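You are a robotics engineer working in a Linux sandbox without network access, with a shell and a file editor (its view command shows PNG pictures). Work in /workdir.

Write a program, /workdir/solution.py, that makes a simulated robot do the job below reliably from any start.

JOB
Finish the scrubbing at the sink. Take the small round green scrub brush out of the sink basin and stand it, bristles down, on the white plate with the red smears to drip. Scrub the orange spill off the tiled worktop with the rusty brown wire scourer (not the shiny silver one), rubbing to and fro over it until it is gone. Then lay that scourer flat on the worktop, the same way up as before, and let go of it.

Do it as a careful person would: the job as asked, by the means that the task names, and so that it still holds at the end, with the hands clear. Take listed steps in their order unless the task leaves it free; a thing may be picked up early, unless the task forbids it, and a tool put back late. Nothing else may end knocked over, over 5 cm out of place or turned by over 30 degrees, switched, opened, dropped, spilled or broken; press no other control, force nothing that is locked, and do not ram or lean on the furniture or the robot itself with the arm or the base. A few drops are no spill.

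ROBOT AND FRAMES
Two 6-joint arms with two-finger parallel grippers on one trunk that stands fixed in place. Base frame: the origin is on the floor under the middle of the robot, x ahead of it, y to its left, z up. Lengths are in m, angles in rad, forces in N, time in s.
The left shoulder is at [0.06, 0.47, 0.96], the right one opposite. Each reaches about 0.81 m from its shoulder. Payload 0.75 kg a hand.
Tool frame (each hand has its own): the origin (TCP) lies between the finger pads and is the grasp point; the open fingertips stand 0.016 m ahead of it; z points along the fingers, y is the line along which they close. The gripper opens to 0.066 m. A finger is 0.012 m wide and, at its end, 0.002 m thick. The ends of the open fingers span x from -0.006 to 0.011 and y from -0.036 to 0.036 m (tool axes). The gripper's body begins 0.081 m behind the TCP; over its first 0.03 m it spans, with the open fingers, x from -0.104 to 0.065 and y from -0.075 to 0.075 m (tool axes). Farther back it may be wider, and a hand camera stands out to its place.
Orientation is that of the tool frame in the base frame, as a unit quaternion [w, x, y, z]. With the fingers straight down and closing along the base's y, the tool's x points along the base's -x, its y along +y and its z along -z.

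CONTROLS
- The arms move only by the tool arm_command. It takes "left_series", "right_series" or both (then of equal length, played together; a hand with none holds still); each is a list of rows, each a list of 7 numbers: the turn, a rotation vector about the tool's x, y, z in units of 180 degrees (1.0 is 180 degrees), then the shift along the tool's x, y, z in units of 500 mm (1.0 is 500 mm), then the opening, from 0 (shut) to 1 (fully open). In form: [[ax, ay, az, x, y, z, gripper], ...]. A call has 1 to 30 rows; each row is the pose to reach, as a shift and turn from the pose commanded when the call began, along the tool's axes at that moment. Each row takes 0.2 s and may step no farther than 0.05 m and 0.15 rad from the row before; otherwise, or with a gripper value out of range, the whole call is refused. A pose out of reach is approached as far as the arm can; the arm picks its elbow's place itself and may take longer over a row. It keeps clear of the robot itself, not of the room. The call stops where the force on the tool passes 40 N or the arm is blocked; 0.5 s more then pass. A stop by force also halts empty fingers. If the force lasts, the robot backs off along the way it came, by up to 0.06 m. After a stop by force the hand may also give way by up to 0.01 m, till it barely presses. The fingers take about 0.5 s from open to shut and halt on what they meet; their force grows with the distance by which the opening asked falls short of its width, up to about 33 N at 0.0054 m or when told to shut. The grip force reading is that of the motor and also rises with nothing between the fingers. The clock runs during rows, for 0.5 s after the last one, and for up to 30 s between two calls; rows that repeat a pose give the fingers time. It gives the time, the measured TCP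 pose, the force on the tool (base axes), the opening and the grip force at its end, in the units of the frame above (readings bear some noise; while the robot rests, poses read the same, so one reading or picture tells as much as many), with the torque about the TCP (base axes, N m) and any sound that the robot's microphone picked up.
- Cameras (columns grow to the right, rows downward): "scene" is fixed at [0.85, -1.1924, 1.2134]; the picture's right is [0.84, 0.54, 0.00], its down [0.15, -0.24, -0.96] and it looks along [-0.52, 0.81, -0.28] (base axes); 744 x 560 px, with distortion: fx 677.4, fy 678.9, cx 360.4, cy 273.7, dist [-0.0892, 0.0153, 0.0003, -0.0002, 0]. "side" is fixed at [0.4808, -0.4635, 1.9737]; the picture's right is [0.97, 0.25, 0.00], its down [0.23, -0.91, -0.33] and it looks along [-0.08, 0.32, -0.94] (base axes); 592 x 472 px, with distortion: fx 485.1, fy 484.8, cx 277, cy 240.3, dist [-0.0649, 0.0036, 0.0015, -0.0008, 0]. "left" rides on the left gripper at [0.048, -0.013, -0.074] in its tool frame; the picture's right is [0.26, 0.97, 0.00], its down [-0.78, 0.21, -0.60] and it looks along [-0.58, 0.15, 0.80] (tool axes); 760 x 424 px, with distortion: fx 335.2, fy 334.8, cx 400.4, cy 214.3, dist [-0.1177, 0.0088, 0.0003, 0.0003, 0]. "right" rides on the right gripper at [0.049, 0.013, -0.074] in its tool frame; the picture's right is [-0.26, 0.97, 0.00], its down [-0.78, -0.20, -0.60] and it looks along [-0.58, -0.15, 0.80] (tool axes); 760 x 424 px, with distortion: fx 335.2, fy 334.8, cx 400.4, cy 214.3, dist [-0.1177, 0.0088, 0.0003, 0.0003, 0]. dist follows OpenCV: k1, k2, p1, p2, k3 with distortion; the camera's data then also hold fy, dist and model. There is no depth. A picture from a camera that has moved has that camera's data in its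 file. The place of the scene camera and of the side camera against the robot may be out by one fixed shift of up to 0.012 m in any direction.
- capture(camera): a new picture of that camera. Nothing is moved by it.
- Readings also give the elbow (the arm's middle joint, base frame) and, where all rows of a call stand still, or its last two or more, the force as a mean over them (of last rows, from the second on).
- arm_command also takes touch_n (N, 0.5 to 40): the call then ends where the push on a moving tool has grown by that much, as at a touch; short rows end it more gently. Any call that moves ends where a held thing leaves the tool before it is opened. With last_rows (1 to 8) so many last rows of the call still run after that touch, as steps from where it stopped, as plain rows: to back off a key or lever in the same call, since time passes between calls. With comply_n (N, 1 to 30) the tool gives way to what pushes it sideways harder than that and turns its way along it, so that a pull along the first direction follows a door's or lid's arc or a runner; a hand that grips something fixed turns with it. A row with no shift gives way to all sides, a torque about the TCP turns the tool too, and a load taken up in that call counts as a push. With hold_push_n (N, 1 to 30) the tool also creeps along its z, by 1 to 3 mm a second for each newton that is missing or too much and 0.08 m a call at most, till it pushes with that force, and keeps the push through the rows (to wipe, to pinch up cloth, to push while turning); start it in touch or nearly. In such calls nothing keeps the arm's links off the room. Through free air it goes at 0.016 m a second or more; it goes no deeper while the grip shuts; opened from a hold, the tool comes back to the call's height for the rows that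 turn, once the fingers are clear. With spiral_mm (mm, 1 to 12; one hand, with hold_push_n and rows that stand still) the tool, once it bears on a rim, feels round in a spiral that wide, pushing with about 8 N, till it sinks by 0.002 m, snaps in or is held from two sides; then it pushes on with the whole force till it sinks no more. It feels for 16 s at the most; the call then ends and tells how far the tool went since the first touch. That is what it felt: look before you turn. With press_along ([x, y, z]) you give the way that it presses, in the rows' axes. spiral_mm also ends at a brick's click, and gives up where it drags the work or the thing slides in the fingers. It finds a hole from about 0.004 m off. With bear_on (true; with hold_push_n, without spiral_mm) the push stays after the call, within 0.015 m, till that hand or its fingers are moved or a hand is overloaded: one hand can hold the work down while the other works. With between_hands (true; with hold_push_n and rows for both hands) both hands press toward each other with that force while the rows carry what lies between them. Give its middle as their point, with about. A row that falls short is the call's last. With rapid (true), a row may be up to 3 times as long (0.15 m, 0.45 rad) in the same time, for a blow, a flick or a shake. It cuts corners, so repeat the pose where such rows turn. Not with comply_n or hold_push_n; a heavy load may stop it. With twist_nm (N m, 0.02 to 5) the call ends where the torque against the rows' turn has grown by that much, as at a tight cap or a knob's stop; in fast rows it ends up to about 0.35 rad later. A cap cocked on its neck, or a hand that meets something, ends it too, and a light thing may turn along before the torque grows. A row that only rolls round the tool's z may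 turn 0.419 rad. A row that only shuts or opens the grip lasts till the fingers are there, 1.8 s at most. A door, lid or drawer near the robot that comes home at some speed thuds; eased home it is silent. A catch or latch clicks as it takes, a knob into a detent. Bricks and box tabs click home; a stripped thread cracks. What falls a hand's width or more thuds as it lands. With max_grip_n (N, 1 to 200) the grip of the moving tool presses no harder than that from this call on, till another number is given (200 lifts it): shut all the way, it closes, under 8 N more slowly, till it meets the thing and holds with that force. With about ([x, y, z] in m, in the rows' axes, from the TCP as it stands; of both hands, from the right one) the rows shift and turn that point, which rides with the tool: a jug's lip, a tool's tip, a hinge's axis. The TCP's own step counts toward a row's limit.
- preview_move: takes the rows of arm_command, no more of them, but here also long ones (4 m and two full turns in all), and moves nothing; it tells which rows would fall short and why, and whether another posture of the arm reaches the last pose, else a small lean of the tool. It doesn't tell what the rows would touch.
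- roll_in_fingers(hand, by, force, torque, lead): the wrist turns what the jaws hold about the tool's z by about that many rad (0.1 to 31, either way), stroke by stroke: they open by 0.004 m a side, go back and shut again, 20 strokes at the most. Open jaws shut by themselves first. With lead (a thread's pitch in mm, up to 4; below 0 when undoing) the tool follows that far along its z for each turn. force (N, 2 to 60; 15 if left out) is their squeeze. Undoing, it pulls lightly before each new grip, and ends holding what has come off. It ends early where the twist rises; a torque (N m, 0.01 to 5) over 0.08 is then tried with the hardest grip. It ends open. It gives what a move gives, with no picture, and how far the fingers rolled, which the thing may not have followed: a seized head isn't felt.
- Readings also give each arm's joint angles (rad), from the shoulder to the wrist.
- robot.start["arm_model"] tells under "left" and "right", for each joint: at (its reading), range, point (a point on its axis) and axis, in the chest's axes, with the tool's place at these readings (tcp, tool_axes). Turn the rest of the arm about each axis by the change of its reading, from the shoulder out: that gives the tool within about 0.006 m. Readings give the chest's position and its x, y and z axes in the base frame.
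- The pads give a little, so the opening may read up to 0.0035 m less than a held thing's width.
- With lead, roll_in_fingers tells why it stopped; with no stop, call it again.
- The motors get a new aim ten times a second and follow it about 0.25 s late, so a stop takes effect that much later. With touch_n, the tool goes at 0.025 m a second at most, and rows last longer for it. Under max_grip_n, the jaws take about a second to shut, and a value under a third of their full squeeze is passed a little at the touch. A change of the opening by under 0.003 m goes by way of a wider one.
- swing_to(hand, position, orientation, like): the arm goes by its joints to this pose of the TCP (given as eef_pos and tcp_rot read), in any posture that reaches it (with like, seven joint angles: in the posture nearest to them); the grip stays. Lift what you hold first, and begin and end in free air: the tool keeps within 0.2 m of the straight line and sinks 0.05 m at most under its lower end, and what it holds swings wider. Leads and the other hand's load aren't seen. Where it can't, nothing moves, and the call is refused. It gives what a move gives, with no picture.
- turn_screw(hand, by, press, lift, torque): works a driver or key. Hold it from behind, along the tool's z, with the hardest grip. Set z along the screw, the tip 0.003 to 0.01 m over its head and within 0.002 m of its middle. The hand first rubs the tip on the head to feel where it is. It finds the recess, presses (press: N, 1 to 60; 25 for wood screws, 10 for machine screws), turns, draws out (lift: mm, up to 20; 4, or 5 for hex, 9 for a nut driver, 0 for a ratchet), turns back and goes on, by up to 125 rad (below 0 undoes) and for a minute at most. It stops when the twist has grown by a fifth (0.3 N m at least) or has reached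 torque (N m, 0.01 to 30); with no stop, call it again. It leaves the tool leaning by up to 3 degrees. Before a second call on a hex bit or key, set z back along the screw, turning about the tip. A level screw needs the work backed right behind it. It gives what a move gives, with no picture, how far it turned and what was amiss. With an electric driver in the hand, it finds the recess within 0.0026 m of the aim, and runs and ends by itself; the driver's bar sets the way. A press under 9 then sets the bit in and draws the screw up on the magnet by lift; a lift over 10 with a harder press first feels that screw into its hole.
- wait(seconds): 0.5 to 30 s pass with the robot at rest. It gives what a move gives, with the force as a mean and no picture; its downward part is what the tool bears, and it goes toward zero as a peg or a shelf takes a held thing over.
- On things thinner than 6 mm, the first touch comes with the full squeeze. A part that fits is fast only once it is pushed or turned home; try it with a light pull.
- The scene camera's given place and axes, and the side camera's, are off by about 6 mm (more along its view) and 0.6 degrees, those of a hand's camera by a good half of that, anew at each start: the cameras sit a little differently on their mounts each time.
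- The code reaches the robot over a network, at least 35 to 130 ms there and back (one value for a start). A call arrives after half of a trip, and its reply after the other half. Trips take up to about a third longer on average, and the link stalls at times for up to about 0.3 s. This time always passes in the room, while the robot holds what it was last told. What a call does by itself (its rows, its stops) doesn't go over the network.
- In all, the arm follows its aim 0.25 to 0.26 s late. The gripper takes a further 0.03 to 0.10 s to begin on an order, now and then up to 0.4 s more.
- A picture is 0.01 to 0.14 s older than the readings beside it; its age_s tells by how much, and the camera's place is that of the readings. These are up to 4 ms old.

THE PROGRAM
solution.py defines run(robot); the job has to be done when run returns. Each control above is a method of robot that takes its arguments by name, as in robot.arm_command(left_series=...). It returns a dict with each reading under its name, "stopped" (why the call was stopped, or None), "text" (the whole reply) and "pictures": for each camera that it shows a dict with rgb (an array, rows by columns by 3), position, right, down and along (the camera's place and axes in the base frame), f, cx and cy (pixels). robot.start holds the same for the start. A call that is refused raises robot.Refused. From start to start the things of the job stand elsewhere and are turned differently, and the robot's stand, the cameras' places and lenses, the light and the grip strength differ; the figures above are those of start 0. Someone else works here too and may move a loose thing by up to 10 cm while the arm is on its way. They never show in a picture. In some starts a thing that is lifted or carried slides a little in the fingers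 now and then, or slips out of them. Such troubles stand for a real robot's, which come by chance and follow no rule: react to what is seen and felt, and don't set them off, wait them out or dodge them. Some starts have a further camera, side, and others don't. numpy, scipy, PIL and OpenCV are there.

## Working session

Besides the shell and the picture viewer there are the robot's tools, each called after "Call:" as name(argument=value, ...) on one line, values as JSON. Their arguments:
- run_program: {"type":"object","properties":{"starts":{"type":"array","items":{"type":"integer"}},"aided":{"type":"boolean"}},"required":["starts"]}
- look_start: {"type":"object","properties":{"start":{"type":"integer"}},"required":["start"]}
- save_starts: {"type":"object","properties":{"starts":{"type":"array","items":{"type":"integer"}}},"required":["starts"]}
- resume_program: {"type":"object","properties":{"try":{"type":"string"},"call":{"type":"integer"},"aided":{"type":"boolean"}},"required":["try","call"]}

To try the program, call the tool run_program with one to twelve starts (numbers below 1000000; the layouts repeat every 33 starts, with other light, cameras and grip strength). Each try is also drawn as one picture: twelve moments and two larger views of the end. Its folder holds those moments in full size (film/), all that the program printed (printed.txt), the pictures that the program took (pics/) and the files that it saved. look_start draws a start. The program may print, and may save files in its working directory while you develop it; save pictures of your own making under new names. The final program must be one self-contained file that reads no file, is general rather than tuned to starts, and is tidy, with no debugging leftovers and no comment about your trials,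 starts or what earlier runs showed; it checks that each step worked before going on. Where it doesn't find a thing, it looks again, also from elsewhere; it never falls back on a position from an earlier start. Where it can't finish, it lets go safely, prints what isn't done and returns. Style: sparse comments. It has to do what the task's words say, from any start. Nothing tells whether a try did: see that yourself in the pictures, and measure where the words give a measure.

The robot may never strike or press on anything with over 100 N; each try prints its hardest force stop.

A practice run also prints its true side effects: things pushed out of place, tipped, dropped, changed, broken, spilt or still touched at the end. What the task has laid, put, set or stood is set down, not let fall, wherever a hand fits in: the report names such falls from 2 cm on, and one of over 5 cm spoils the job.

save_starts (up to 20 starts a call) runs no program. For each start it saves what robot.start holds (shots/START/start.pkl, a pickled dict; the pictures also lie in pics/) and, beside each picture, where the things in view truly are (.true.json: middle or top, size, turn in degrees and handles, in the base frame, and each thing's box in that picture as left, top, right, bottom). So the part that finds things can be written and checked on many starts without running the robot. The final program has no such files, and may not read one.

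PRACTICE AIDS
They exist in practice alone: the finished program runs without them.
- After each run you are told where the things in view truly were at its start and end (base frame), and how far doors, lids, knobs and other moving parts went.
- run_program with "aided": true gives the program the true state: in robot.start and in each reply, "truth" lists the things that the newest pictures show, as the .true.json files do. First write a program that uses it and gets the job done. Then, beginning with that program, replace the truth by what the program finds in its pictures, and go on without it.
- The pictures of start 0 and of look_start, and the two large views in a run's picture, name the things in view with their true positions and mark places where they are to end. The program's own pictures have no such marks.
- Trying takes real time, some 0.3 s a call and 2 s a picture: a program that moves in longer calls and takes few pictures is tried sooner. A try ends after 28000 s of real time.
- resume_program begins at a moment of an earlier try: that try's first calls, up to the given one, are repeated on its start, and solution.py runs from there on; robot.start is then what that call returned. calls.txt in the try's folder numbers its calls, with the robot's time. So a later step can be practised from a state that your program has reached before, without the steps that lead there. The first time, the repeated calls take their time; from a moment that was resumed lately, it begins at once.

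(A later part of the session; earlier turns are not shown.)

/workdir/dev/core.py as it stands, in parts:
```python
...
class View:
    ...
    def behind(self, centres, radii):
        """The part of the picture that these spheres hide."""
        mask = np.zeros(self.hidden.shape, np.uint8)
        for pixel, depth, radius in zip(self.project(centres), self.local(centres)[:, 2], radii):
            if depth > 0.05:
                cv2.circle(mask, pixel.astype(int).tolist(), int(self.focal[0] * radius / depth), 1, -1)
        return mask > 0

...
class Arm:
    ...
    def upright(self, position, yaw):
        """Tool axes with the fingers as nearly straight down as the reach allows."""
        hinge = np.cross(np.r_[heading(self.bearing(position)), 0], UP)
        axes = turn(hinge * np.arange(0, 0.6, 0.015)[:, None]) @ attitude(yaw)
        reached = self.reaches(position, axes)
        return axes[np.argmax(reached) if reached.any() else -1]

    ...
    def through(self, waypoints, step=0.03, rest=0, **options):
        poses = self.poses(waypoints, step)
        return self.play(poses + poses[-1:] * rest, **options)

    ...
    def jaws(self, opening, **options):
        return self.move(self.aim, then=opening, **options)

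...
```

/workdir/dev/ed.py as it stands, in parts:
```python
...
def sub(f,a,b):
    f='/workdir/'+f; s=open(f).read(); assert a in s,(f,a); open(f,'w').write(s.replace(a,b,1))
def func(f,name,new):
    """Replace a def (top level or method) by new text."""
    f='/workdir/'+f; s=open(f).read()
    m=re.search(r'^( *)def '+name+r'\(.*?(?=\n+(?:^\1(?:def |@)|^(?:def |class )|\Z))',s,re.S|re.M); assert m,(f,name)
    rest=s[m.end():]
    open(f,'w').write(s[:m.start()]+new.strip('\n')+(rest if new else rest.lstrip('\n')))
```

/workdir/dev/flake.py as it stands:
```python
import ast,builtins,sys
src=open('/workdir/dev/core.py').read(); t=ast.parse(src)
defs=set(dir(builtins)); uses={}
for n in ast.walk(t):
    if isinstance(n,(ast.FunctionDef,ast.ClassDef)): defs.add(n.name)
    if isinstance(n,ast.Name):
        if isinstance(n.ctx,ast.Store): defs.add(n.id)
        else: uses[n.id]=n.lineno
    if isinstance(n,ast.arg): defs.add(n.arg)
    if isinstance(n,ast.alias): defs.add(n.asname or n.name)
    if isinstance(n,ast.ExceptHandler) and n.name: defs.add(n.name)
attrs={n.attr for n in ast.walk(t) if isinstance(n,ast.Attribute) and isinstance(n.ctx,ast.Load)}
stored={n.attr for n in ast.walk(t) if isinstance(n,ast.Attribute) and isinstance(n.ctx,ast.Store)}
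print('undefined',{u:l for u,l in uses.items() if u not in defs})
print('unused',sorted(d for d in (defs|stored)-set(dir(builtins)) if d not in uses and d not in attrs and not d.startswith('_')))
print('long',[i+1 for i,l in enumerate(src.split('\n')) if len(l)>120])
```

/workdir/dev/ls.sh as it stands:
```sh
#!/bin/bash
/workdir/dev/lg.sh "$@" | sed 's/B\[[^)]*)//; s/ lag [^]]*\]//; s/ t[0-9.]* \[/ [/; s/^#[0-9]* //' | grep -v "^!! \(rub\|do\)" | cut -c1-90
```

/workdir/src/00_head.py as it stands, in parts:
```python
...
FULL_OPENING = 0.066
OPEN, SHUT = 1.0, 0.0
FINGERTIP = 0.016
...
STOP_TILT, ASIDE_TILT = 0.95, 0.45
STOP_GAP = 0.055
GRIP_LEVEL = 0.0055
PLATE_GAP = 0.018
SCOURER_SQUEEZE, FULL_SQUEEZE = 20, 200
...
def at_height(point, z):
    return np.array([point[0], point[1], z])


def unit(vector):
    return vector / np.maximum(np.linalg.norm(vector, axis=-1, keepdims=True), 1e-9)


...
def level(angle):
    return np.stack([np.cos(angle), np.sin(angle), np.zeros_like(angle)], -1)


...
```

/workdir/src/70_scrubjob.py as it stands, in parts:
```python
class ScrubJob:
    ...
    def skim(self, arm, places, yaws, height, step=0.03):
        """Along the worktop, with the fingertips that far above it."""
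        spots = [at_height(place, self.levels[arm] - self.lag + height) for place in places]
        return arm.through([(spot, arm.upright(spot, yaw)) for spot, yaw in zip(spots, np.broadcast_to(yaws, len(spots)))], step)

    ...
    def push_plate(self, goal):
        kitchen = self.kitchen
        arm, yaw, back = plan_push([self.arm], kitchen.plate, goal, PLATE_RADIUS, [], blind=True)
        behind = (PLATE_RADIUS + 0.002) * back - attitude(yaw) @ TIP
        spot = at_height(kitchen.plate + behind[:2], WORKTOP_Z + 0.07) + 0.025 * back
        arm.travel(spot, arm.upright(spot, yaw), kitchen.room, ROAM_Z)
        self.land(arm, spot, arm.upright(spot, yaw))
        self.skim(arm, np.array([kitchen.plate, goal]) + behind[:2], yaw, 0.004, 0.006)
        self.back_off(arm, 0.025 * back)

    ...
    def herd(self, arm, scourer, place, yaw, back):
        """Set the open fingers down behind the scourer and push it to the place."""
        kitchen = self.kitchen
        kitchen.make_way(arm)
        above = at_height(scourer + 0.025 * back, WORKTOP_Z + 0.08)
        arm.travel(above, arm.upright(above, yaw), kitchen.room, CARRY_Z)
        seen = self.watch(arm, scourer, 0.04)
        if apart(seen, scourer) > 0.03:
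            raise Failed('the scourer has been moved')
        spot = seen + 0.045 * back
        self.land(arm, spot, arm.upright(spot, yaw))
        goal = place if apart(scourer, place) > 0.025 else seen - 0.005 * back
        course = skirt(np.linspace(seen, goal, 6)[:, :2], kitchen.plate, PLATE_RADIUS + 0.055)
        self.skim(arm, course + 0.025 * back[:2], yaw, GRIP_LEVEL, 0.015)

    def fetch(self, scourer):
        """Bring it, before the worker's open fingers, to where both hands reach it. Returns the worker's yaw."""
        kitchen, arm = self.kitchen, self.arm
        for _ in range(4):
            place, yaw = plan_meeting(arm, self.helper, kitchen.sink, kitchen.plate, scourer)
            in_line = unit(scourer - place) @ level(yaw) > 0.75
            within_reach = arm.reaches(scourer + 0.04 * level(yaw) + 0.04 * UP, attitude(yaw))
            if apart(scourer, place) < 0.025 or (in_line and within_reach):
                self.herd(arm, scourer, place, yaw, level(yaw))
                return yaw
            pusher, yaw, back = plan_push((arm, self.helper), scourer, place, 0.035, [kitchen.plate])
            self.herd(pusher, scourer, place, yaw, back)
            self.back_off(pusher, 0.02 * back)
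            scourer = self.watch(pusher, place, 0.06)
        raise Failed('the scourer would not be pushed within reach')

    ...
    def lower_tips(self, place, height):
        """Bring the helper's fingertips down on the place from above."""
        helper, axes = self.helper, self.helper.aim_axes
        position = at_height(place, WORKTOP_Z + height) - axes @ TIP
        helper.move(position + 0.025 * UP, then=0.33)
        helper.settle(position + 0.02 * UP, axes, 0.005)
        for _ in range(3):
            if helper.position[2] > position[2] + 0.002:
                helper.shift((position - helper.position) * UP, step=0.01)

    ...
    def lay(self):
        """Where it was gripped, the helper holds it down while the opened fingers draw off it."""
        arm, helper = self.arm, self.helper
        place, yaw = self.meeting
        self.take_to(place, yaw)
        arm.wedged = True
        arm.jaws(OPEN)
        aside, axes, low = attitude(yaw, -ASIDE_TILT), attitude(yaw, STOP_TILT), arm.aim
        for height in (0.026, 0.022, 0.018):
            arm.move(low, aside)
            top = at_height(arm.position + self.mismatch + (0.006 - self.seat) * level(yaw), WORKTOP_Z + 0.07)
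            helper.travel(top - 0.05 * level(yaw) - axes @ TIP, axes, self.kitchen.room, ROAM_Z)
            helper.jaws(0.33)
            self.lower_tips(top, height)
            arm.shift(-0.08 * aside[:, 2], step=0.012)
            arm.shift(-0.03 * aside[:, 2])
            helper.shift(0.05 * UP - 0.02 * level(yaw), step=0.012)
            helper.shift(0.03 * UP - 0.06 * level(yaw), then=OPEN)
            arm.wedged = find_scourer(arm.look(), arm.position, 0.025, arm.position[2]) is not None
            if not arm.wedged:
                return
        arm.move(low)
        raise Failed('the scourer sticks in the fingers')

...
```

```bash
cd /workdir; cat src/50_kitchen.py src/60_brushjob.py src/90_run.py; cat dev/dbg.py; cat dev/build.sh dev/lo.sh dev/lq.sh
```

```text
class Kitchen:
    """The two arms, and where they have found the sink, the plate and the spill."""

    def __init__(self, robot):
        self.robot = robot
        self.left, self.right = Arm(robot, 'left'), Arm(robot, 'right')
        self.worker = self.helper = None
        self.sink = self.plate = self.spill = self.lookout = None
        # What to add to places seen from the helper's lookout to get them as the worker sees them.
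        self.mismatch = np.zeros(3)

    def room(self, points):
        if self.sink is None:
            return np.minimum(points[..., 2] - RIM_Z, np.maximum(0.58 - points[..., 0], 1.12 - points[..., 2]))
        return self.sink.distance(points)

    def fixed_views(self):
        for camera in ('side', 'scene'):
            if camera in self.robot.start['pictures']:
                yield View(self.robot.capture(camera=camera)['pictures'][camera])

    def other(self, arm):
        return self.right if arm is self.left else self.left

    def nearer(self, place):
        return min((self.left, self.right), key=lambda arm: apart(arm.shoulder, place))

    def park(self, arm):
        if arm.wedged:
            raise Failed('the open fingers would carry the scourer off')
        place = at_height(arm.shoulder + [0.25, 0, 0], 1.08)
        if np.linalg.norm(arm.position - place) > 0.03:
            arm.travel(place, attitude(0), self.room, ROAM_Z)

    def make_way(self, arm):
        other = self.other(arm)
        if other.outward * (other.shoulder[1] - other.position[1]) > 0.05:
            self.park(other)

    def look_at(self, arm, point, distance, lowest=ROAM_Z):
        pose = arm.viewpoint(point, distance, self.room, lowest, 0.47)
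        self.make_way(arm)
        arm.travel(*pose, self.room, lowest)
        return arm.look()

    def seek_white(self, arm, edge, guesses, distance, name):
        for guess in guesses:
            for _ in range(3):
                view = self.look_at(arm, at_height(guess, RIM_Z), distance)
                place, share = edge.locate(view, guess)
                if share > 0.45 and apart(place, guess) < 0.05:
                    return place, view
                if share < 0.2:
                    break
                guess = place
        raise Failed(f'the {name} was not found')

    def find_plate(self):
        guesses = self.plate + np.array([[0, 0], [-0.08, 0.05], [0, -0.08]])
        self.plate, view = self.seek_white(self.worker, plate_edge(self.sink), guesses, 0.24, 'plate')
        return view

    def look_out(self, rise=0.0):
        """The helper's picture from its lookout, and whether it told where the plate is now."""
        position, axes = self.lookout
        self.helper.travel(position - rise * axes[:, 2], axes, self.room, ROAM_Z)
        view = self.helper.look()
        view.position, view.pivot = view.position + self.mismatch, view.pivot + self.mismatch
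        view.hidden |= self.worker.cover(view, self.worker.position, self.worker.axes)
        plate, share = plate_edge(self.sink).locate(view, self.plate)
        if found := share > 0.25:
            self.plate = plate
        return view, found

    def overlook(self):
        for rise in (0.0, 0.04):
            view, found = self.look_out(rise)
            if found:
                return view
        raise Failed('the plate is not in sight')

    def survey(self):
        self.park(self.left)
        ahead = np.array([[0.42, -0.1], [0.42, -0.3], [0.42, 0.1]])
        hints = (sink_edge().locate(view, ahead[0])[0] for view in self.fixed_views())
        corner, view = self.seek_white(self.right, sink_edge(), itertools.chain(hints, ahead), 0.3, 'sink')
        self.sink = Sink(corner)
        self.plate, _ = plate_edge(self.sink).locate(view, corner + [0.15, 0.2])
        self.worker = self.nearer(self.plate - [0, 0.02])
        self.helper = self.other(self.worker)
        self.find_spill(Spill(view, self.plate).middle)

    def find_spill(self, guess):
        def room(points):
            return np.minimum(self.room(points), np.minimum(apart(points, guess), apart(points, plate)) - 0.12)

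        for distance, beside in zip((0.38, 0.42, 0.46, 0.46), ([-0.15, 0], [0, 0.15], [0.15, 0], [0, 0])):
            self.find_plate()
            self.park(self.worker)
            plate = self.plate
            between = at_height(0.65 * guess + 0.35 * plate, WORKTOP_Z)
            self.lookout = self.helper.viewpoint(between, distance, room, 1.09, 0.7)
            self.overlook()
            if apart(plate, self.plate) < 0.05:
                self.mismatch[:2] += plate - self.plate
                self.spill = Spill(self.overlook(), self.plate)
                if self.spill.found and self.spill.whole:
                    return
                guess = self.spill.middle if self.spill.found else plate + beside
        raise Failed('the spill was not found')

class BrushJob:
    """From the basin to the plate, by way of the sink's corner where one grip can't do it."""

    def __init__(self, kitchen):
        self.kitchen = kitchen

    def floor_under(self, point):
        return BASIN_Z if self.kitchen.sink.inside(point) > 0 else WELL_Z

    def glimpses(self, view):
        """Where the green things in a picture would lie in the basin or near the plate."""
        kitchen = self.kitchen
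        for blob in green_blobs(view):
            deep, high = (view.on_plane(np.argwhere(blob).mean(0)[::-1], z + 0.04)[0] for z in (BASIN_Z, WORKTOP_Z))
            if kitchen.sink.inside(deep) > -0.03:
                yield deep
            elif kitchen.sink.inside(high) < 0 and apart(high, kitchen.plate) < 0.45:
                yield high

    def hints(self):
        kitchen = self.kitchen
        for view in kitchen.fixed_views():
            yield from self.glimpses(view)
        for quarter in ([-1, 1], [1, 1], [-1, -1], [1, -1]):
            yield at_height(kitchen.sink.corner + BASIN_MIDDLE + 0.5 * BASIN_HALF * quarter, BASIN_Z + 0.04)
        for offset in ([0, 0], [-0.17, -0.1], [-0.17, 0.15]):
            yield at_height(kitchen.plate + offset, WORKTOP_Z + 0.04)

    def seek(self, expected):
        kitchen, hints, tried = self.kitchen, self.hints(), []
        while (point := expected.pop() if expected else next(hints, None)) is not None:
            tried.append(point)
            try:
                view = (kitchen.look_at(kitchen.right, point, 0.36, CARRY_Z) if point[2] < WORKTOP_Z
                        else kitchen.look_at(kitchen.worker, point, 0.24))
            except Failed:
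                continue
            brush = find_brush(view, (BASIN_Z, WELL_Z))
            fresh = [place for place in self.glimpses(view) if np.linalg.norm(place - tried, axis=1).min() > 0.06]
            if brush is not None and (brush.share > 0.9 or not fresh):
                return brush
            expected += fresh
        raise Failed('the brush was not found')

    def choose(self, brush):
        """The arm to take it with, and where to."""
        kitchen, sink = self.kitchen, self.kitchen.sink
        options = [(0, kitchen.worker, at_height(kitchen.plate, WELL_Z))]
        if brush.upright:
            options += [(3 if brush.floor == BASIN_Z else 50, kitchen.right, sink.ledge)]
        elif brush.floor == BASIN_Z:
            options += [(-3, kitchen.right, at_height(sink.corner + BASIN_MIDDLE + offset, BASIN_Z))
                        for offset in ([0.03, 0.1], [0.03, -0.1], [0.08, 0])]
        else:
            options += [(50, arm, at_height(brush.middle, WORKTOP_Z)) for arm in (kitchen.worker, kitchen.helper)]
        costs = [penalty + plan_brush_grip(arm, sink, brush, goal)[0] for penalty, arm, goal in options]
        if np.isinf(min(costs)):
            raise Failed('the brush is out of reach')
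        return options[np.argmin(costs)][1:]

    def pick(self, arm, brush, goal):
        """Returns the tool axes in which to set it down."""
        kitchen = self.kitchen
        kitchen.make_way(arm)
        for _ in range(3):
            _, axes, end = plan_brush_grip(arm, kitchen.sink, brush, goal)
            if axes is None:
                raise Failed('the brush is out of reach')
            planned = brush
            arm.travel(brush.middle - axes @ (PAD + [-0.015, 0, 0.085]), axes, kitchen.room, CARRY_Z)
            for back in (0.055, 0.036, 0.0):
                brush = find_brush(arm.look(), [planned.floor])
                if brush is None:
                    raise Failed('the brush is no longer where it was')
                if apart(brush.middle, planned.middle) > 0.03 or brush.axis @ planned.axis < 0.96:
                    break
                arm.settle(brush.middle - axes @ (PAD + [0, 0, back]), axes)
            else:
                arm.jaws(SHUT, max_grip_n=FULL_SQUEEZE)
                self.check_hold(arm)
                return end
        raise Failed('the brush keeps moving')

    def check_hold(self, arm):
        if arm.width < 0.045:
            raise Failed('the brush is not in the fingers')

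    def carry(self, arm, goal, axes):
        grip = goal + UP * BRUSH_GRIP_HEIGHT - axes @ PAD
        height = CARRY_Z if max(goal[2], arm.position[2]) > BASIN_Z + 0.1 else BASIN_Z + 0.08
        arm.travel(at_height(grip, height), axes, self.kitchen.room, height)
        self.check_hold(arm)
        arm.settle(grip + 0.028 * UP, axes, 0.004)
        self.check_hold(arm)

    def centre_over_plate(self, arm, axes):
        kitchen = self.kitchen
        for _ in range(3):
            kitchen.overlook()
            if apart(arm.position + arm.axes @ PAD, kitchen.plate) < 0.015:
                return
            self.carry(arm, at_height(kitchen.plate, WELL_Z), axes)

    def put(self, arm):
        """Stand it, if it is held, on what is under it, and draw the open fingers back."""
        if arm.opening == SHUT and arm.width > 0.03:
            arm.touch_down(self.floor_under(arm.position) + BRUSH_GRIP_HEIGHT)
        arm.jaws(OPEN)
        arm.shift(-arm.aim_axes[:, 2] * 0.07, step=0.012)

    def is_done(self, brush):
        kitchen = self.kitchen
        if not brush.upright or apart(brush.middle, kitchen.plate) > 0.05:
            return False
        brush = find_brush(kitchen.find_plate(), [WELL_Z])
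        return brush is not None and brush.upright and apart(brush.middle, kitchen.plate) < 0.035

    def do(self, expected):
        for _ in range(11):
            brush = self.seek(expected)
            if self.is_done(brush):
                return
            arm, goal = self.choose(brush)
            try:
                axes = self.pick(arm, brush, goal)
                self.carry(arm, goal, axes)
                if goal[2] == WELL_Z:
                    self.centre_over_plate(arm, axes)
            except Failed as trouble:
                print(f'Trying again: {trouble}.')
            last = arm.position if arm.opening == SHUT else brush.middle
            self.put(arm)
            expected = [at_height(last, self.floor_under(last) + BRUSH_GRIP_HEIGHT)]
        raise Failed('the brush would not stand on the plate')
def run(robot):
    kitchen = Kitchen(robot)
    undone = 'standing the brush on the plate, scrubbing the spill away'
    try:
        kitchen.survey()
        BrushJob(kitchen).do([])
        undone = 'scrubbing the spill away and laying the scourer flat'
        ScrubJob(kitchen).do()
        undone = 'leaving the brush standing on the plate'
        BrushJob(kitchen).do([at_height(kitchen.plate, WELL_Z + BRUSH_GRIP_HEIGHT)])
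    except Failed as trouble:
        print(f'Not done: {undone} ({trouble}).')
    for arm in sorted((kitchen.left, kitchen.right), key=lambda arm: -arm.position[2]):
        try:
            kitchen.park(arm)
        except Failed as trouble:
            print(f'Not done: drawing the {arm.side} hand back ({trouble}).')
import time as _time, traceback as _tb
_LOG = []
def _log(*a):
    _LOG.append(' '.join(str(x) for x in a))
    with open('log.txt', 'a') as f: f.write(_LOG[-1] + '\n')
def _fmt(x):
    if isinstance(x, np.ndarray):
        if x.shape == (3, 3):
            y, l, t = np.degrees(Rotation.from_matrix(x @ FINGERS_DOWN).as_euler('ZXY')); return f'<y{y:.0f} t{-t:.0f} l{l:.0f}>'
        return str(np.round(x, 4).tolist()) if x.size < 8 else f'arr{x.shape}'
    if isinstance(x, (float, np.floating)): return f'{x:.4g}'
    if isinstance(x, (tuple, list)): return '(' + ', '.join(_fmt(i) for i in x[:5]) + ')'
    if isinstance(x, Arm): return x.side
    if type(x).__name__ in ('Brush', 'Scourer'): return type(x).__name__ + '{' + ' '.join(k + '=' + _fmt(v) for k, v in vars(x).items() if k not in ('foot',)) + '}'
    if x is None or isinstance(x, (int, str, bool, np.bool_)): return str(x)
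    return type(x).__name__
def _trace(owner, name, enter=False):
    f = owner[name] if isinstance(owner, dict) else getattr(owner, name)
    def g(*a, **k):
        if enter: _log('>>', name, *[_fmt(x) for x in a[1:]])
        try: r = f(*a, **k)
        except Failed as e:
            _log('!!', name, e); raise
        if r is not None or not enter: _log('   ==', name, _fmt(r))
        return r
    if isinstance(owner, dict): owner[name] = g
    else: setattr(owner, name, g)
class _Proxy:
    def __init__(s, r):
        s.r = r; s.start = dict(r.start); s.Refused = r.Refused; s.n = 0
        if s.start['time'] > 0:
            s.start.setdefault('arm_model', {'left': {'point': [[0.06, 0.47, -0.048], [0.06, 0.47, 0.0]]}, 'right': {'point': [[0.06, -0.47, -0.0481], [0.06, -0.47, 0.0]]}})
            s.start['pictures'] = {c: r.capture(camera=c)['pictures'][c] for c in ('left', 'right', 'scene')}
    def __getattr__(s, name):
        def call(**k):
            s.n += 1
            r = getattr(s.r, name)(**k)
            if name == 'capture':
                _log(f'#{s.n} pic', k['camera'], *[(t['name'][:10], t['centre'], t.get('yaw'), t.get('tilt')) for t in r.get('truth') or [] if 'palm' in t['name'] or 'rusty' in t['name']])
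            return r
        return call
_play = Arm.play
def _lplay(a, poses, **o):
    why = _play(a, poses, **o); r = a.reading; h = a.side
    _log(f'#{a.robot.n} {h[0]} n{len(poses)} t{r["time"]}', r[h + '_eef_pos'], _fmt(a.axes), 'lag', ((a.position - poses[-1][0]) * 1000).round(1).tolist(), 'F', r[h + '_force'], 'w', r[h + '_grip_width'], r[h + '_finger_force'], o or '', (why or '')[:70])
    return why
Arm.play = _lplay
_rv = Spill.review
def _review(s, *a):
    r = _rv(s, *a); _log('   == residue', s.dirty.sum(), 'hidden', (s.dirty & ~r).sum(), _fmt(s.cells.mean(0) - s.middle) if s.dirty.any() else ''); return r
Spill.review = _review
for _n in ('find_brush', 'plan_brush_grip', 'find_scourer', 'plan_meeting', 'plan_push', 'sight_scourer', 'plan_aside'):
    if _n in globals(): _trace(globals(), _n)
_trace(WhiteEdge, 'locate')
_si = Spill.__init__
def _sp(s, *a):
    _si(s, *a); _log('   == spill', _fmt(s.middle), 'contrast %.2f' % s.contrast, len(s.cells), s.whole)
Spill.__init__ = _sp
for _c in [c for c in list(globals().values()) if isinstance(c, type) and c.__name__ in ('Job', 'Kitchen', 'BrushJob', 'ScrubJob')]:
    for _n, _f in list(vars(_c).items()):
        if callable(_f) and not _n.startswith('_') and _n not in ('room', 'other', 'fixed_views', 'nearer', 'distance', 'hints', 'check_hold', 'make_way', 'watch', 'skim', 'take_to', 'back_off', 'hover', 'look_out'): _trace(_c, _n, True)
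_run = run
def run(robot):
    t0 = _time.time()
    try: _run(_Proxy(robot))
    except Exception:
        _log(_tb.format_exc()); print(_tb.format_exc()[-500:] if "Failed" not in _tb.format_exc()[-150:] else "")
    print('real %.0f s;' % (_time.time() - t0), 'failures:', sorted({l.split(' ', 2)[2] for l in _LOG if l.startswith('!!')}))
#!/bin/bash
# usage: build.sh [extra files appended]
cd /workdir
python3 - "$@" <<'P'
import glob,sys
core='\n\n\n'.join(open(f).read().strip('\n') for f in sorted(glob.glob('src/*.py')))+'\n'
open('dev/core.py','w').write(core)
open('solution.py','w').write(core+''.join('\n\n'+open(f).read() for f in sys.argv[1:]))
P
python3 -m py_compile solution.py
#!/bin/bash
# outline of a log
for r in "$@"; do echo "== $r"; grep -h "== residue\|== spill\|== plan_aside\|^!! [a-z_]* \|^>> \(pick\|put\|push_plate\|grip\|rub\|lay\|set_stop\)\b\|force on\|blocked\|left the tool" /workdir/runs/$r/log.txt | sed 's/^>> \(rub\|push_plate\) /\1/; s/^>> \([a-z_]*\).*/\1/; s/ *== //; s/plan_aside/A/; s/, 0.9205//; s/residue /R/; s/ hidden /h/; s/\(\.[0-9][0-9][0-9]\)[0-9]/\1/g; s/\b0\././g; s/, / /g; s/^!! [a-z_]*/!!/; s/^\(#[0-9]* .\).*\(force on\|blocked\|left the tool\).*/\1 STOP(\2)/' | uniq | tr '\n' ';' | sed 's/;/; /g'; echo; done
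#!/bin/bash
/workdir/dev/ls.sh "$@" | grep -v "== find_scourer\|^>> ahead\|^>> land\|^>> clear_stop\|== herd\|== fetch" | sed "s/{'touch_n': \([0-9]*\)} row [0-9]*: touch/T\1/; s/{'then': [.0-9]*}//" | awk '/^pic/{sub(/^pic /,""); printf " | %s", $0; next} /== ahead/{sub(/ *== ahead/,"A"); printf " %s", $0; next} {printf "\n%s", $0}' | sed 's/  */ /g'; echo
```

```bash
cd /workdir; ls runs | tail -20; dev/lq.sh 036_start117 0 2>/dev/null | head -80 | cut -c1-220
```

```text
032_start105
032_start106
032_start107
032_start109
032_start110
033_start109
033_start110
034_start1
035_start102
035_start109
035_start110
035_start8
036_start111
036_start112
036_start113
036_start114
036_start115
036_start116
036_start117
036_start118

l n14 [.3098 .4697 1.0828] <y-0 t1 l-1> Fz 7.9 w .0661 .0 | side S[.486 .126 .92] -16.0 0)
 == locate ([.3906 -.2258] 1)
r n6 [.3248 -.2449 1.1198] <y36 t-5 l0> Fz 10.1 w .0661 .0 | right S[.486 .126 .92] -16.0 0)
 == locate ([.3907 -.2248] .9839)
 == locate ([.5509 -.079] 1)
 == spill [.4107 -.1092] contrast .42 1604 False
>> find_spill [.4107 -.1092]
>> find_plate
r n7 [.4737 -.1215 1.0418] <y39 t11 l-0> Fz -8.8 w .0661 .1 | right S[.486 .126 .92] -16.0 0)
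 == locate ([.5505 -.075] .75)
 == find_plate View
r n14 [.3096 -.4674 1.0844] <y-0 t1 l1> Fz 5.8 w .0661 .0 
>> overlook
l n13 [.3615 .1496 1.105] <y-80 t12 l0> Fz -10.5 w .0661 .0 | left S[.486 .126 .92] -16.0 0)
 == locate ([.5498 -.0851] .5667)
>> overlook
l n1 [.3611 .1491 1.105] <y-80 t12 l0> Fz -10.5 w .0661 .1 | left S[.486 .126 .92] -16.0 0)
 == locate ([.5518 -.0754] .5333)
 == spill [.3931 -.0781] contrast .38 3095 True
>> do ()
>> seek () | side S[.486 .126 .92] -16.0 0)
>> glimpses View
 == glimpses generator
l n13 [.3103 .4692 1.0819] <y-1 t1 l-2> Fz 5.6 w .0661 .0 
r n8 [.5045 -.4233 .9922] <y2 t-6 l1> Fz -6.8 w .0661 .0 | right S[.486 .126 .92] -16.0 0)
 == find_brush Brush{middle=[.5917 -.4463 .7227] yaw=1.41 axes=<y81 t180 l-0> upright=Tr
>> glimpses View
 == glimpses generator
>> is_done Brush{middle=[.5917 -.4463 .7227] yaw=1.41 axes=<y81 t180 l-0> upright=True flo
 == is_done False
>> choose Brush{middle=[.5917 -.4463 .7227] yaw=1.41 axes=<y81 t180 l-0> upright=True floo
 == plan_brush_grip (.7543 <y78 t25 l0> <y38 t25 l0>)
 == plan_brush_grip (.6977 <y78 t15 l0> <y28 t15 l0>)
 == choose (right [.5518 -.0754 .908])
>> pick right Brush{middle=[.5917 -.4463 .7227] yaw=1.41 axes=<y81 t180 l-0> upright=True 
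 == plan_brush_grip (.7543 <y78 t25 l0> <y38 t25 l0>)
r n20 [.5829 -.4907 .7979] <y77 t26 l-0> Fz 4.6 w .0661 .0 | right S[.486 .126 .92] -16.0 0)
 == find_brush Brush{middle=[.588 -.448 .7185] yaw=1.398 axes=<y80 t180 l-0> upright=Tru
r n3 [.5839 -.468 .769] <y78 t25 l0> Fz 4.3 w .0661 .0 | right S[.486 .126 .92] -16.0 0)
 == find_brush Brush{middle=[.5884 -.4478 .7194] yaw=1.394 axes=<y80 t-180 l-0> upright=
r n2 [.583 -.4585 .7523] <y78 t25 l0> Fz 5.4 w .0661 .1 
r n1 [.5846 -.4583 .7507] <y78 t25 l0> Fz 5.7 w .0661 .1 
r n1 [.5851 -.4595 .7513] <y78 t25 l0> Fz .4 w .0661 .1 | right S[.486 .126 .92] -16.0 0)
 == find_brush Brush{middle=[.5891 -.4471 .7191] yaw=1.375 axes=<y79 t-179 l-0> upright=
r n3 [.5891 -.4467 .7236] <y78 t25 l-0> Fz 6.5 w .0661 .0 
r n1 [.5895 -.4446 .7202] <y77 t25 l0> Fz 6.7 w .0661 .1 
r n1 [.5913 -.4442 .7203] <y77 t25 l-0> Fz 6.0 w .056 32.9 {'then': .0 'max_grip_n': 200} 
 == pick <y38 t25 l0>
>> carry right [.5518 -.0754 .908] <y38 t25 l0>
r n36 [.5533 -.076 .985] <y38 t25 l0> Fz -8.3 w .056 32.4 
r n2 [.556 -.0723 .9712] <y38 t25 l0> Fz 5.5 w .056 32.5 
r n1 [.5539 -.0737 .9595] <y38 t25 l-0> Fz 5.0 w .056 32.9 
r n1 [.5532 -.0741 .9591] <y38 t24 l-0> Fz .6 w .056 33.0 
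>> centre_over_plate right <y38 t25 l0>
>> overlook
l n13 [.361 .1517 1.1044] <y-80 t12 l-0> Fz -10.6 w .0661 .1 | left S[.486 .126 .92] -16.0 0)
 == locate ([.5505 -.0719] .4)
>> put right
>> floor_under [.5532 -.0741 .9591]
 == floor_under .908
r n3 [.5532 -.0735 .9476] <y38 t25 l-0> Fz 3.2 w .056 32.8 
r n2 [.5535 -.0733 .9442] <y37 t25 l-0> Fz 2.6 w .056 33.2 
r n1 [.5533 -.0735 .9436] <y37 t25 l-0> Fz 4.2 w .056 32.8 
r n1 [.5536 -.0731 .9394] <y37 t25 l-0> Fz 3.8 w .056 33.4 
r n1 [.5536 -.073 .9382] <y37 t25 l-0> Fz -2.7 w .056 32.4 
r n1 [.5544 -.0724 .937] <y37 t26 l-0> Fz 9.9 w .056 32.5 
r n1 [.5548 -.0721 .937] <y37 t26 l-0> Fz 10.0 w .056 33.0 
r n1 [.5541 -.0725 .9333] <y37 t26 l-0> Fz 5.4 w .0661 .1 
r n6 [.5313 -.0905 .9886] <y37 t25 l-0> Fz 1.7 w .0661 .0 
>> floor_under [.5532 -.0741 .9591]
 == floor_under .908
>> seek ([.5532 -.0741 .936])
l n13 [.3098 .4687 1.0823] <y-0 t1 l-1> Fz 5.0 w .0661 .0 
r n4 [.4798 -.1158 1.0613] <y38 t12 l0> Fz -11.8 w .0661 .1 | right S[.486 .126 .92] -16.0 0)
 == find_brush Brush{middle=[.5541 -.0717 .938] yaw=.7006 axes=<y40 t-180 l0> upright=Tr
>> glimpses View
 == glimpses generator
>> is_done Brush{middle=[.5541 -.0717 .938] yaw=.7006 axes=<y40 t-180 l0> upright=True flo
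>> find_plate
```

```bash
cd /workdir; grep -n ">> grip" runs/036_start117/log.txt | head; awk '/>> grip/{f=1} f' runs/036_start117/log.txt | head -50 | cut -c1-230; ls runs/036_start117/pics | grep png | tr '\n' ' '
```

```text
162:>> grip [0.4855, 0.1277, 0.9205]
>> grip [0.4855, 0.1277, 0.9205]
>> fetch [0.4855, 0.1277, 0.9205]
   == plan_meeting ([0.3633, 0.0012, 0.9205], -0.6967)
   == plan_push (left, 0.8026, [0.6948, 0.7192, 0.0])
>> herd left [0.4855, 0.1277, 0.9205] [0.3633, 0.0012, 0.9205] 0.8026 [0.6948, 0.7192, 0.0]
#64 l n17 t98.2 [0.5014, 0.1449, 0.987] <y46 t-0 l-1> lag [-1.5, -0.8, 4.0] F [-24.4, 17.5, -9.3] w 0.0661 0.1  
#65 pic left ('palm scrub', [0.575, -0.075, 0.936], -138.0, 0) ('worn rusty', [0.486, 0.126, 0.92], -16.0, 0)
   == find_scourer [0.4876, 0.1291, 0.9205]
>> land left [0.5189, 0.1615, 0.9205] <y46 t-0 l0>
#66 l n3 t99.6 [0.5196, 0.1602, 0.9666] <y46 t-0 l-0> lag [-0.8, -2.0, 7.6] F [-3.5, 2.1, 3.8] w 0.0661 0.0  
#67 l n3 t101.0 [0.5197, 0.1612, 0.9204] <y47 t-0 l0> lag [-0.0, -2.3, -1.0] F [20.1, -14.5, 1.4] w 0.0658 0.0  
#68 l n1 t101.9 [0.5201, 0.161, 0.9201] <y46 t-0 l0> lag [0.4, -2.5, 2.7] F [25.5, -17.7, 5.2] w 0.0658 0.1  
#69 l n1 t102.7 [0.5201, 0.1609, 0.92] <y46 t-0 l-0> lag [0.4, -2.6, 6.6] F [18.2, -12.7, 6.2] w 0.0655 0.1  
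#70 l n17 t106.7 [0.3814, 0.0194, 0.925] <y46 t-0 l-1> lag [0.7, 0.2, 4.5] F [-17.5, 23.4, -4.2] w 0.0661 0.1  
#71 l n7 t108.8 [0.3937, 0.033, 0.9946] <y46 t-0 l-0> lag [-0.9, -0.6, 4.1] F [-20.2, 24.8, -9.4] w 0.0661 0.2  
#72 pic left ('palm scrub', [0.575, -0.075, 0.936], -138.0, 0) ('worn rusty', [0.38, 0.02, 0.981], None, None)
   == find_scourer None
!! fetch the scourer is no longer where it was
!! grip the scourer is no longer where it was
>> seek ([0.4855, 0.1277, 0.9205])
>> look_at left [0.4855, 0.1277, 0.9205] 0.3
#73 l n16 t113.0 [0.407, 0.1615, 1.1114] <y-39 t-0 l-0> lag [-0.2, -0.8, -2.6] F [-0.6, -0.5, -9.2] w 0.0661 0.1  
#74 pic left ('palm scrub', [0.575, -0.075, 0.936], -138.0, 0) ('worn rusty', [0.027, -0.347, 0.018], None, None)
   == look_at View
   == find_scourer [0.5726, -0.0736, 0.9205]
>> look_at left [0.4307, 0.1052, 0.9205] 0.3
#75 l n2 t114.5 [0.3577, 0.1481, 1.116] <y-44 t0 l-0> lag [1.5, 0.7, 2.0] F [19.1, -17.9, 12.4] w 0.0661 0.0  
#76 pic left ('palm scrub', [0.575, -0.075, 0.936], -138.0, 0) ('worn rusty', [0.027, -0.347, 0.018], None, None)
   == look_at View
   == find_scourer [0.5686, -0.0719, 0.9205]
>> look_at right [0.3707, -0.0748, 0.9205] 0.3
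>> park left
#77 l n11 t117.7 [0.3088, 0.4697, 1.0825] <y-0 t1 l-1> lag [-1.3, -0.3, 2.5] F [12.2, 0.8, 8.3] w 0.0661 0.2  
#78 r n13 t121.3 [0.3138, -0.1122, 1.1243] <y51 t-5 l-0> lag [-0.5, -1.6, 3.0] F [-13.3, -20.9, -16.1] w 0.0661 0.1  
#79 pic right ('palm scrub', [0.575, -0.075, 0.936], -138.0, 0) ('worn rusty', [0.027, -0.347, 0.018], None, None)
   == look_at View
   == find_scourer None
>> look_at left [0.4907, 0.2752, 0.9205] 0.3
>> park right
#80 r n13 t124.9 [0.3081, -0.4698, 1.0839] <y0 t1 l1> lag [-2.0, 0.2, 3.9] F [11.6, 0.9, 8.1] w 0.0661 0.1  
#81 l n8 t127.3 [0.4226, 0.2851, 1.1223] <y-24 t-5 l-1> lag [-1.5, 4.1, 1.0] F [-16.9, 9.5, -12.6] w 0.0661 0.0  
#82 pic left ('palm scrub', [0.575, -0.075, 0.936], -138.0, 0) ('worn rusty', [0.027, -0.347, 0.018], None, None)
   == look_at View
   == find_scourer None
>> look_at left [0.6407, 0.1252, 0.9205] 0.3
#83 l n5 t129.2 [0.5094, 0.1791, 1.0831] <y-31 t17 l-1> lag [-2.8, 3.4, 2.2] F [-20.7, 12.8, -10.4] w 0.0661 0.1  
#84 pic left ('palm scrub', [0.575, -0.075, 0.936], -138.0, 0) ('worn rusty', [0.027, -0.347, 0.018], None, None)
   == look_at View
   == find_scourer None
!! seek the rusty scourer was not found
000_left.png 000_right.png 000_scene.png 000_side.png 002_side.png 005_right.png 007_right.png 011_left.png 013_left.png 014_side.png 018_right.png 021_right.png 023_right.png 027_right.png 040_left.png 054_right.png 056_right.png 060_left.png 074_left.png 076_left.png 079_left.png 087_left.png 090_left.png 092_left.png 096_right.png 099_left.png 102_left.png 
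```

```bash
cd /workdir; for d in runs/0[23]*; do if grep -q "== plan_push" $d/log.txt 2>/dev/null; then echo $d; awk '/>> fetch/{f=1} />> set_stop/{f=0} f' $d/log.txt | grep ">> herd" | cut -c1-150; fi; done
```

```text
runs/024_start15
>> herd left [0.6122, 0.3385, 0.9205] [0.4246, 0.2165, 0.9205] 0.7765 [0.7134, 0.7008, 0.0]
>> herd left [0.423, 0.2123, 0.9205] [0.4146, 0.2165, 0.9205] 0.894 [0.6263, 0.7796, 0.0]
runs/024_start32
>> herd left [0.392, 0.1656, 0.9205] [0.3415, 0.0084, 0.9205] 1.26 [0.3055, 0.9522, 0.0]
>> herd right [0.3405, 0.0092, 0.9205] [0.3415, 0.0084, 0.9205] -0.7233 [0.7496, -0.6618, 0.0]
runs/026_start15
>> herd left [0.6132, 0.3368, 0.9205] [0.4212, 0.222, 0.9205] 0.8389 [0.6683, 0.7439, 0.0]
>> herd left [0.4204, 0.2221, 0.9205] [0.4212, 0.222, 0.9205] 0.9897 [0.5489, 0.8359, 0.0]
runs/026_start32
>> herd left [0.3928, 0.1647, 0.9205] [0.3416, 0.0075, 0.9205] 1.255 [0.3101, 0.9507, 0.0]
>> herd right [0.3435, 0.0126, 0.9205] [0.3416, 0.0075, 0.9205] -0.7241 [0.7491, -0.6624, 0.0]
runs/027_start32
>> herd left [0.3926, 0.1642, 0.9205] [0.3545, -0.0035, 0.9205] 1.347 [0.2215, 0.9752, 0.0]
>> herd right [0.3542, 0.0018, 0.9205] [0.3545, -0.0035, 0.9205] -0.7145 [0.7554, -0.6553, 0.0]
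runs/028_start32
>> herd left [0.3929, 0.1649, 0.9205] [0.3658, -0.0103, 0.9205] 1.417 [0.1529, 0.9882, 0.0]
>> herd right [0.3648, -0.0074, 0.9205] [0.3658, -0.0103, 0.9205] -0.7039 [0.7623, -0.6472, 0.0]
runs/029_start1
>> herd left [0.474, 0.3043, 0.9205] [0.4035, 0.1877, 0.9205] 0.9895 [0.5491, 0.8357, 0.0]
runs/029_start32
runs/029_start4
>> herd left [0.4264, 0.3961, 0.9205] [0.3349, 0.2548, 0.9205] 1.108 [0.4462, 0.8949, 0.0]
runs/032_start101
>> herd left [0.3734, 0.2001, 0.9205] [0.3584, 0.0019, 0.9205] 1.495 [0.0753, 0.9972, 0.0]
>> herd right [0.3597, 0.0052, 0.9205] [0.3584, 0.0019, 0.9205] -0.7034 [0.7627, -0.6468, 0.0]
runs/032_start102
>> herd left [0.4459, 0.1623, 0.9205] [0.3599, -0.001, 0.9205] 1.086 [0.4657, 0.885, 0.0]
>> herd right [0.3592, 0.004, 0.9205] [0.3599, -0.001, 0.9205] -0.7038 [0.7624, -0.6471, 0.0]
runs/032_start104
>> herd left [0.4025, 0.2927, 0.9205] [0.3848, 0.2118, 0.9205] 1.026 [0.518, 0.8554, 0.0]
runs/032_start105
>> herd left [0.3967, 0.1733, 0.9205] [0.3495, 0.005, 0.9205] 1.297 [0.27, 0.9629, 0.0]
>> herd right [0.3484, 0.0111, 0.9205] [0.3495, 0.005, 0.9205] -0.7138 [0.7559, -0.6547, 0.0]
runs/032_start106
>> herd left [0.4384, 0.1256, 0.9205] [0.3625, 0.0038, 0.9205] 1.014 [0.5284, 0.849, 0.0]
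>> herd right [0.3581, 0.0032, 0.9205] [0.3625, 0.0038, 0.9205] -0.7957 [0.6998, -0.7143, 0.0]
runs/032_start107
>> herd left [0.3225, 0.274, 0.9205] [0.34, 0.2253, 0.9205] 1.816 [-0.2429, 0.97, 0.0]
>> herd left [0.3394, 0.2279, 0.9205] [0.34, 0.2253, 0.9205] 1.188 [0.3737, 0.9276, 0.0]
runs/032_start109
>> herd left [0.4435, 0.4166, 0.9205] [0.3489, 0.2239, 0.9205] 1.076 [0.4746, 0.8802, 0.0]
>> herd left [0.3306, 0.1967, 0.9205] [0.339, 0.2259, 0.9205] -1.85 [-0.2758, -0.9612, 0.0]
>> herd left [0.3382, 0.2203, 0.9205] [0.339, 0.2259, 0.9205] 1.19 [0.3721, 0.9282, 0.0]
runs/032_start110
>> herd left [0.3535, 0.2006, 0.9205] [0.3476, 0.0126, 0.9205] 1.539 [0.0314, 0.9995, 0.0]
>> herd right [0.3482, 0.0184, 0.9205] [0.3476, 0.0126, 0.9205] -0.7098 [0.7585, -0.6517, 0.0]
>> herd right [0.5737, -0.0551, 0.9205] [0.3876, -0.0674, 0.9205] -0.4339 [0.9073, -0.4204, 0.0]
>> herd right [0.5746, -0.0457, 0.9205] [0.3876, -0.0174, 0.9205] -0.4502 [0.9003, -0.4352, 0.0]
>> herd right [0.579, -0.0383, 0.9205] [0.3876, -0.0174, 0.9205] -0.7088 [0.7591, -0.6509, 0.0]
runs/033_start109
>> herd left [0.4454, 0.4162, 0.9205] [0.3456, 0.2219, 0.9205] 1.079 [0.472, 0.8816, 0.0]
runs/033_start110
>> herd left [0.3542, 0.2003, 0.9205] [0.353, 0.0092, 0.9205] 1.465 [0.106, 0.9944, 0.0]
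>> herd right [0.3573, 0.0115, 0.9205] [0.353, 0.0092, 0.9205] -0.7047 [0.7618, -0.6478, 0.0]
runs/034_start1
>> herd left [0.4734, 0.3054, 0.9205] [0.3861, 0.1965, 0.9205] 1.016 [0.5269, 0.8499, 0.0]
>> herd left [0.3702, 0.1675, 0.9205] [0.3663, 0.177, 0.9205] 1.029 [0.516, 0.8566, 0.0]
>> herd left [0.354, 0.1317, 0.9205] [0.3505, 0.17, 0.9205] -1.48 [0.0906, -0.9959, 0.0]
>> herd left [0.3531, 0.1681, 0.9205] [0.3505, 0.17, 0.9205] 0.9447 [0.586, 0.8103, 0.0]
>> herd left [0.3321, 0.1293, 0.9205] [0.351, 0.1709, 0.9205] -1.997 [-0.4133, -0.9106, 0.0]
>> herd left [0.3528, 0.1667, 0.9205] [0.351, 0.1709, 0.9205] 0.9446 [0.5861, 0.8103, 0.0]
>> herd left [0.3219, 0.1243, 0.9205] [0.3501, 0.1679, 0.9205] -2.145 [-0.5431, -0.8397, 0.0]
>> herd left [0.3514, 0.1639, 0.9205] [0.3501, 0.1679, 0.9205] 0.9439 [0.5866, 0.8099, 0.0]
runs/035_start102
>> herd left [0.4476, 0.1638, 0.9205] [0.3595, 0.0014, 0.9205] 1.074 [0.4769, 0.879, 0.0]
>> herd right [0.3594, 0.0077, 0.9205] [0.3595, 0.0014, 0.9205] -0.7021 [0.7635, -0.6458, 0.0]
>> herd left [0.3416, 0.0312, 0.9205] [0.3486, 0.0008, 0.9205] 1.498 [0.0728, 0.9973, 0.0]
>> herd right [0.346, 0.003, 0.9205] [0.3486, 0.0008, 0.9205] -0.7194 [0.7522, -0.6589, 0.0]
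runs/035_start109
>> herd left [0.4447, 0.4141, 0.9205] [0.3487, 0.221, 0.9205] 1.075 [0.4757, 0.8796, 0.0]
runs/035_start110
>> herd left [0.3537, 0.2012, 0.9205] [0.3546, 0.0037, 0.9205] 1.475 [0.0955, 0.9954, 0.0]
>> herd right [0.3549, 0.0066, 0.9205] [0.3546, 0.0037, 0.9205] -0.7077 [0.7598, -0.6501, 0.0]
>> herd right [0.3342, 0.0292, 0.9205] [0.3535, 0.0032, 0.9205] 2.311 [-0.6745, 0.7383, 0.0]
>> herd right [0.3517, 0.0065, 0.9205] [0.3535, 0.0032, 0.9205] -0.7098 [0.7585, -0.6517, 0.0]
runs/035_start8
>> herd left [0.3224, 0.2747, 0.9205] [0.3495, 0.2228, 0.9205] 1.852 [-0.2774, 0.9608, 0.0]
>> herd left [0.3476, 0.2274, 0.9205] [0.3495, 0.2228, 0.9205] 1.075 [0.4759, 0.8795, 0.0]
runs/036_start111
>> herd left [0.4538, 0.3769, 0.9205] [0.3853, 0.2113, 0.9205] 1.025 [0.5188, 0.8549, 0.0]
runs/036_start112
>> herd left [0.3633, 0.0431, 0.9205] [0.354, -0.0072, 0.9205] 1.389 [0.1812, 0.9834, 0.0]
>> herd right [0.3553, -0.0024, 0.9205] [0.354, -0.0072, 0.9205] -0.619 [0.8145, -0.5802, 0.0]
runs/036_start113
>> herd left [0.3881, 0.2338, 0.9205] [0.3706, 0.2139, 0.9205] 1.045 [0.5023, 0.8647, 0.0]
runs/036_start114
>> herd left [0.6131, 0.3376, 0.9205] [0.3897, 0.2233, 0.9205] 0.7728 [0.716, 0.6981, 0.0]
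>> herd left [0.4022, 0.2372, 0.9205] [0.3897, 0.2233, 0.9205] 1.027 [0.5174, 0.8557, 0.0]
runs/036_start115
>> herd left [0.3406, 0.3379, 0.9205] [0.3487, 0.2238, 0.9205] 1.176 [0.3842, 0.9233, 0.0]
runs/036_start116
>> herd left [0.4283, 0.3673, 0.9205] [0.3687, 0.2115, 0.9205] 1.045 [0.5016, 0.8651, 0.0]
runs/036_start117
>> herd left [0.4855, 0.1277, 0.9205] [0.3633, 0.0012, 0.9205] 0.8026 [0.6948, 0.7192, 0.0]
runs/036_start118
>> herd left [0.301, 0.1249, 0.9205] [0.359, -0.0001, 0.9205] 1.505 [0.0658, 0.9978, 0.0]
>> herd right [0.3585, 0.0057, 0.9205] [0.359, -0.0001, 0.9205] -0.7045 [0.7619, -0.6476, 0.0]
```

```bash
cd /workdir; cp -r src old/src5; cat dev/ed.py; cat > dev/p.py <<'E'
from ed import *
f='src/70_scrubjob.py'
func(f,'skim','''    def skim(self, arm, places, yaws, height, **options):
        """Along the worktop, with the fingertips that far above it."""
        spots = [at_height(place, self.levels[arm] - self.lag + height) for place in places]
        yaws = np.broadcast_to(yaws, len(spots))
        return arm.through([(spot, arm.upright(spot, yaw)) for spot, yaw in zip(spots, yaws)], **options)
''')
sub(f,"+ behind[:2], yaw, 0.004, 0.006)","+ behind[:2], yaw, 0.004, step=0.006)")
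sub(f,'''"""Set the open fingers down behind the scourer and push it to the place."""''',
 '''"""Push the scourer to the place with narrowed fingers, so that opening them frees it."""''')
sub(f,'''        self.skim(arm, course + 0.025 * back[:2], yaw, GRIP_LEVEL, 0.015)
''','''        arm.jaws(HERDING)
        self.skim(arm, course + HERDING_LEAD * back[:2], yaw, GRIP_LEVEL, step=0.015)
        arm.jaws(OPEN)
''')
sub(f,"unit(scourer - place) @ level(yaw) > 0.75","unit(scourer - place) @ level(yaw) > 0.85")
sub(f,"scourer, place, 0.035, [kitchen.plate])","scourer, place, HERDING_LEAD, [kitchen.plate])")
sub(f,"then=0.33)","then=PINNING)")
sub(f,"helper.jaws(0.33)","helper.jaws(PINNING)")
sub('src/00_head.py',"OPEN, SHUT = 1.0, 0.0","OPEN, HERDING, PINNING, SHUT = 1.0, 0.75, 0.33, 0.0")
sub('src/00_head.py',"STOP_GAP = 0.055\n","STOP_GAP = 0.055\nHERDING_LEAD = 0.036\n")
E
cd dev; python3 p.py; cd ..; dev/build.sh dev/dbg.py; python3 dev/flake.py; dev/lo.sh 036_start111 036_start114 036_start116
```

```text
import re
def sub(f,a,b):
    f='/workdir/'+f; s=open(f).read(); assert a in s,(f,a); open(f,'w').write(s.replace(a,b,1))
def func(f,name,new):
    """Replace a def (top level or method) by new text."""
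    f='/workdir/'+f; s=open(f).read()
    m=re.search(r'^( *)def '+name+r'\(.*?(?=\n+(?:^\1(?:def |@)|^(?:def |class )|\Z))',s,re.S|re.M); assert m,(f,name)
    rest=s[m.end():]
    open(f,'w').write(s[:m.start()]+new.strip('\n')+(rest if new else rest.lstrip('\n')))
undefined {}
unused []
long [413]
== 036_start111
spill [.401 .11] contrast .38 2173 False; spill [.384 .116] contrast .35 3188 True; pick; put; pick; put; R3472h1 [.000 .001]; push_plate[.563 .124]; R3563h0 [.001 .002]; push_plate[.571 .124]; R3553h0 [.001 .002]; grip; set_stop; rub0.034; A [.284 .178]; R8h0 [.061 -.024]; rub0.029; A [.39 .103]; R0h0 ; lay; R0h0 ; 
== 036_start114
spill [.453 .158] contrast .37 2273 False; spill [.442 .166] contrast .36 3112 True; pick; put; pick; put; R3369h10 [-.001 -.000]; push_plate[.620 .175]; R3394h0 [-.001 -.000]; grip; set_stop; rub0.034; A [.340 .220]; R82h0 [-.036 -.053]; rub0.029; A [.460 .158]; R72h0 [-.031 -.065]; rub0.024; A [.473 .138]; R55h0 [-.032 -.063]; rub0.024; A [.413 .168]; R0h0 ; lay; R0h0 ; 
== 036_start116
spill [.408 .098] contrast .39 1913 False; spill [.383 .104] contrast .36 3178 True; pick; put; pick; put; R3462h2 [.000 .000]; push_plate[.562 .115]; R3430h0 [-.000 -.002]; push_plate[.564 .116]; R3494h0 [.001 .001]; push_plate[.566 .116]; R3479h0 [.001 .000]; grip; set_stop; rub0.034; A [.293 .170]; R0h0 ; lay; R0h0 ; 
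```

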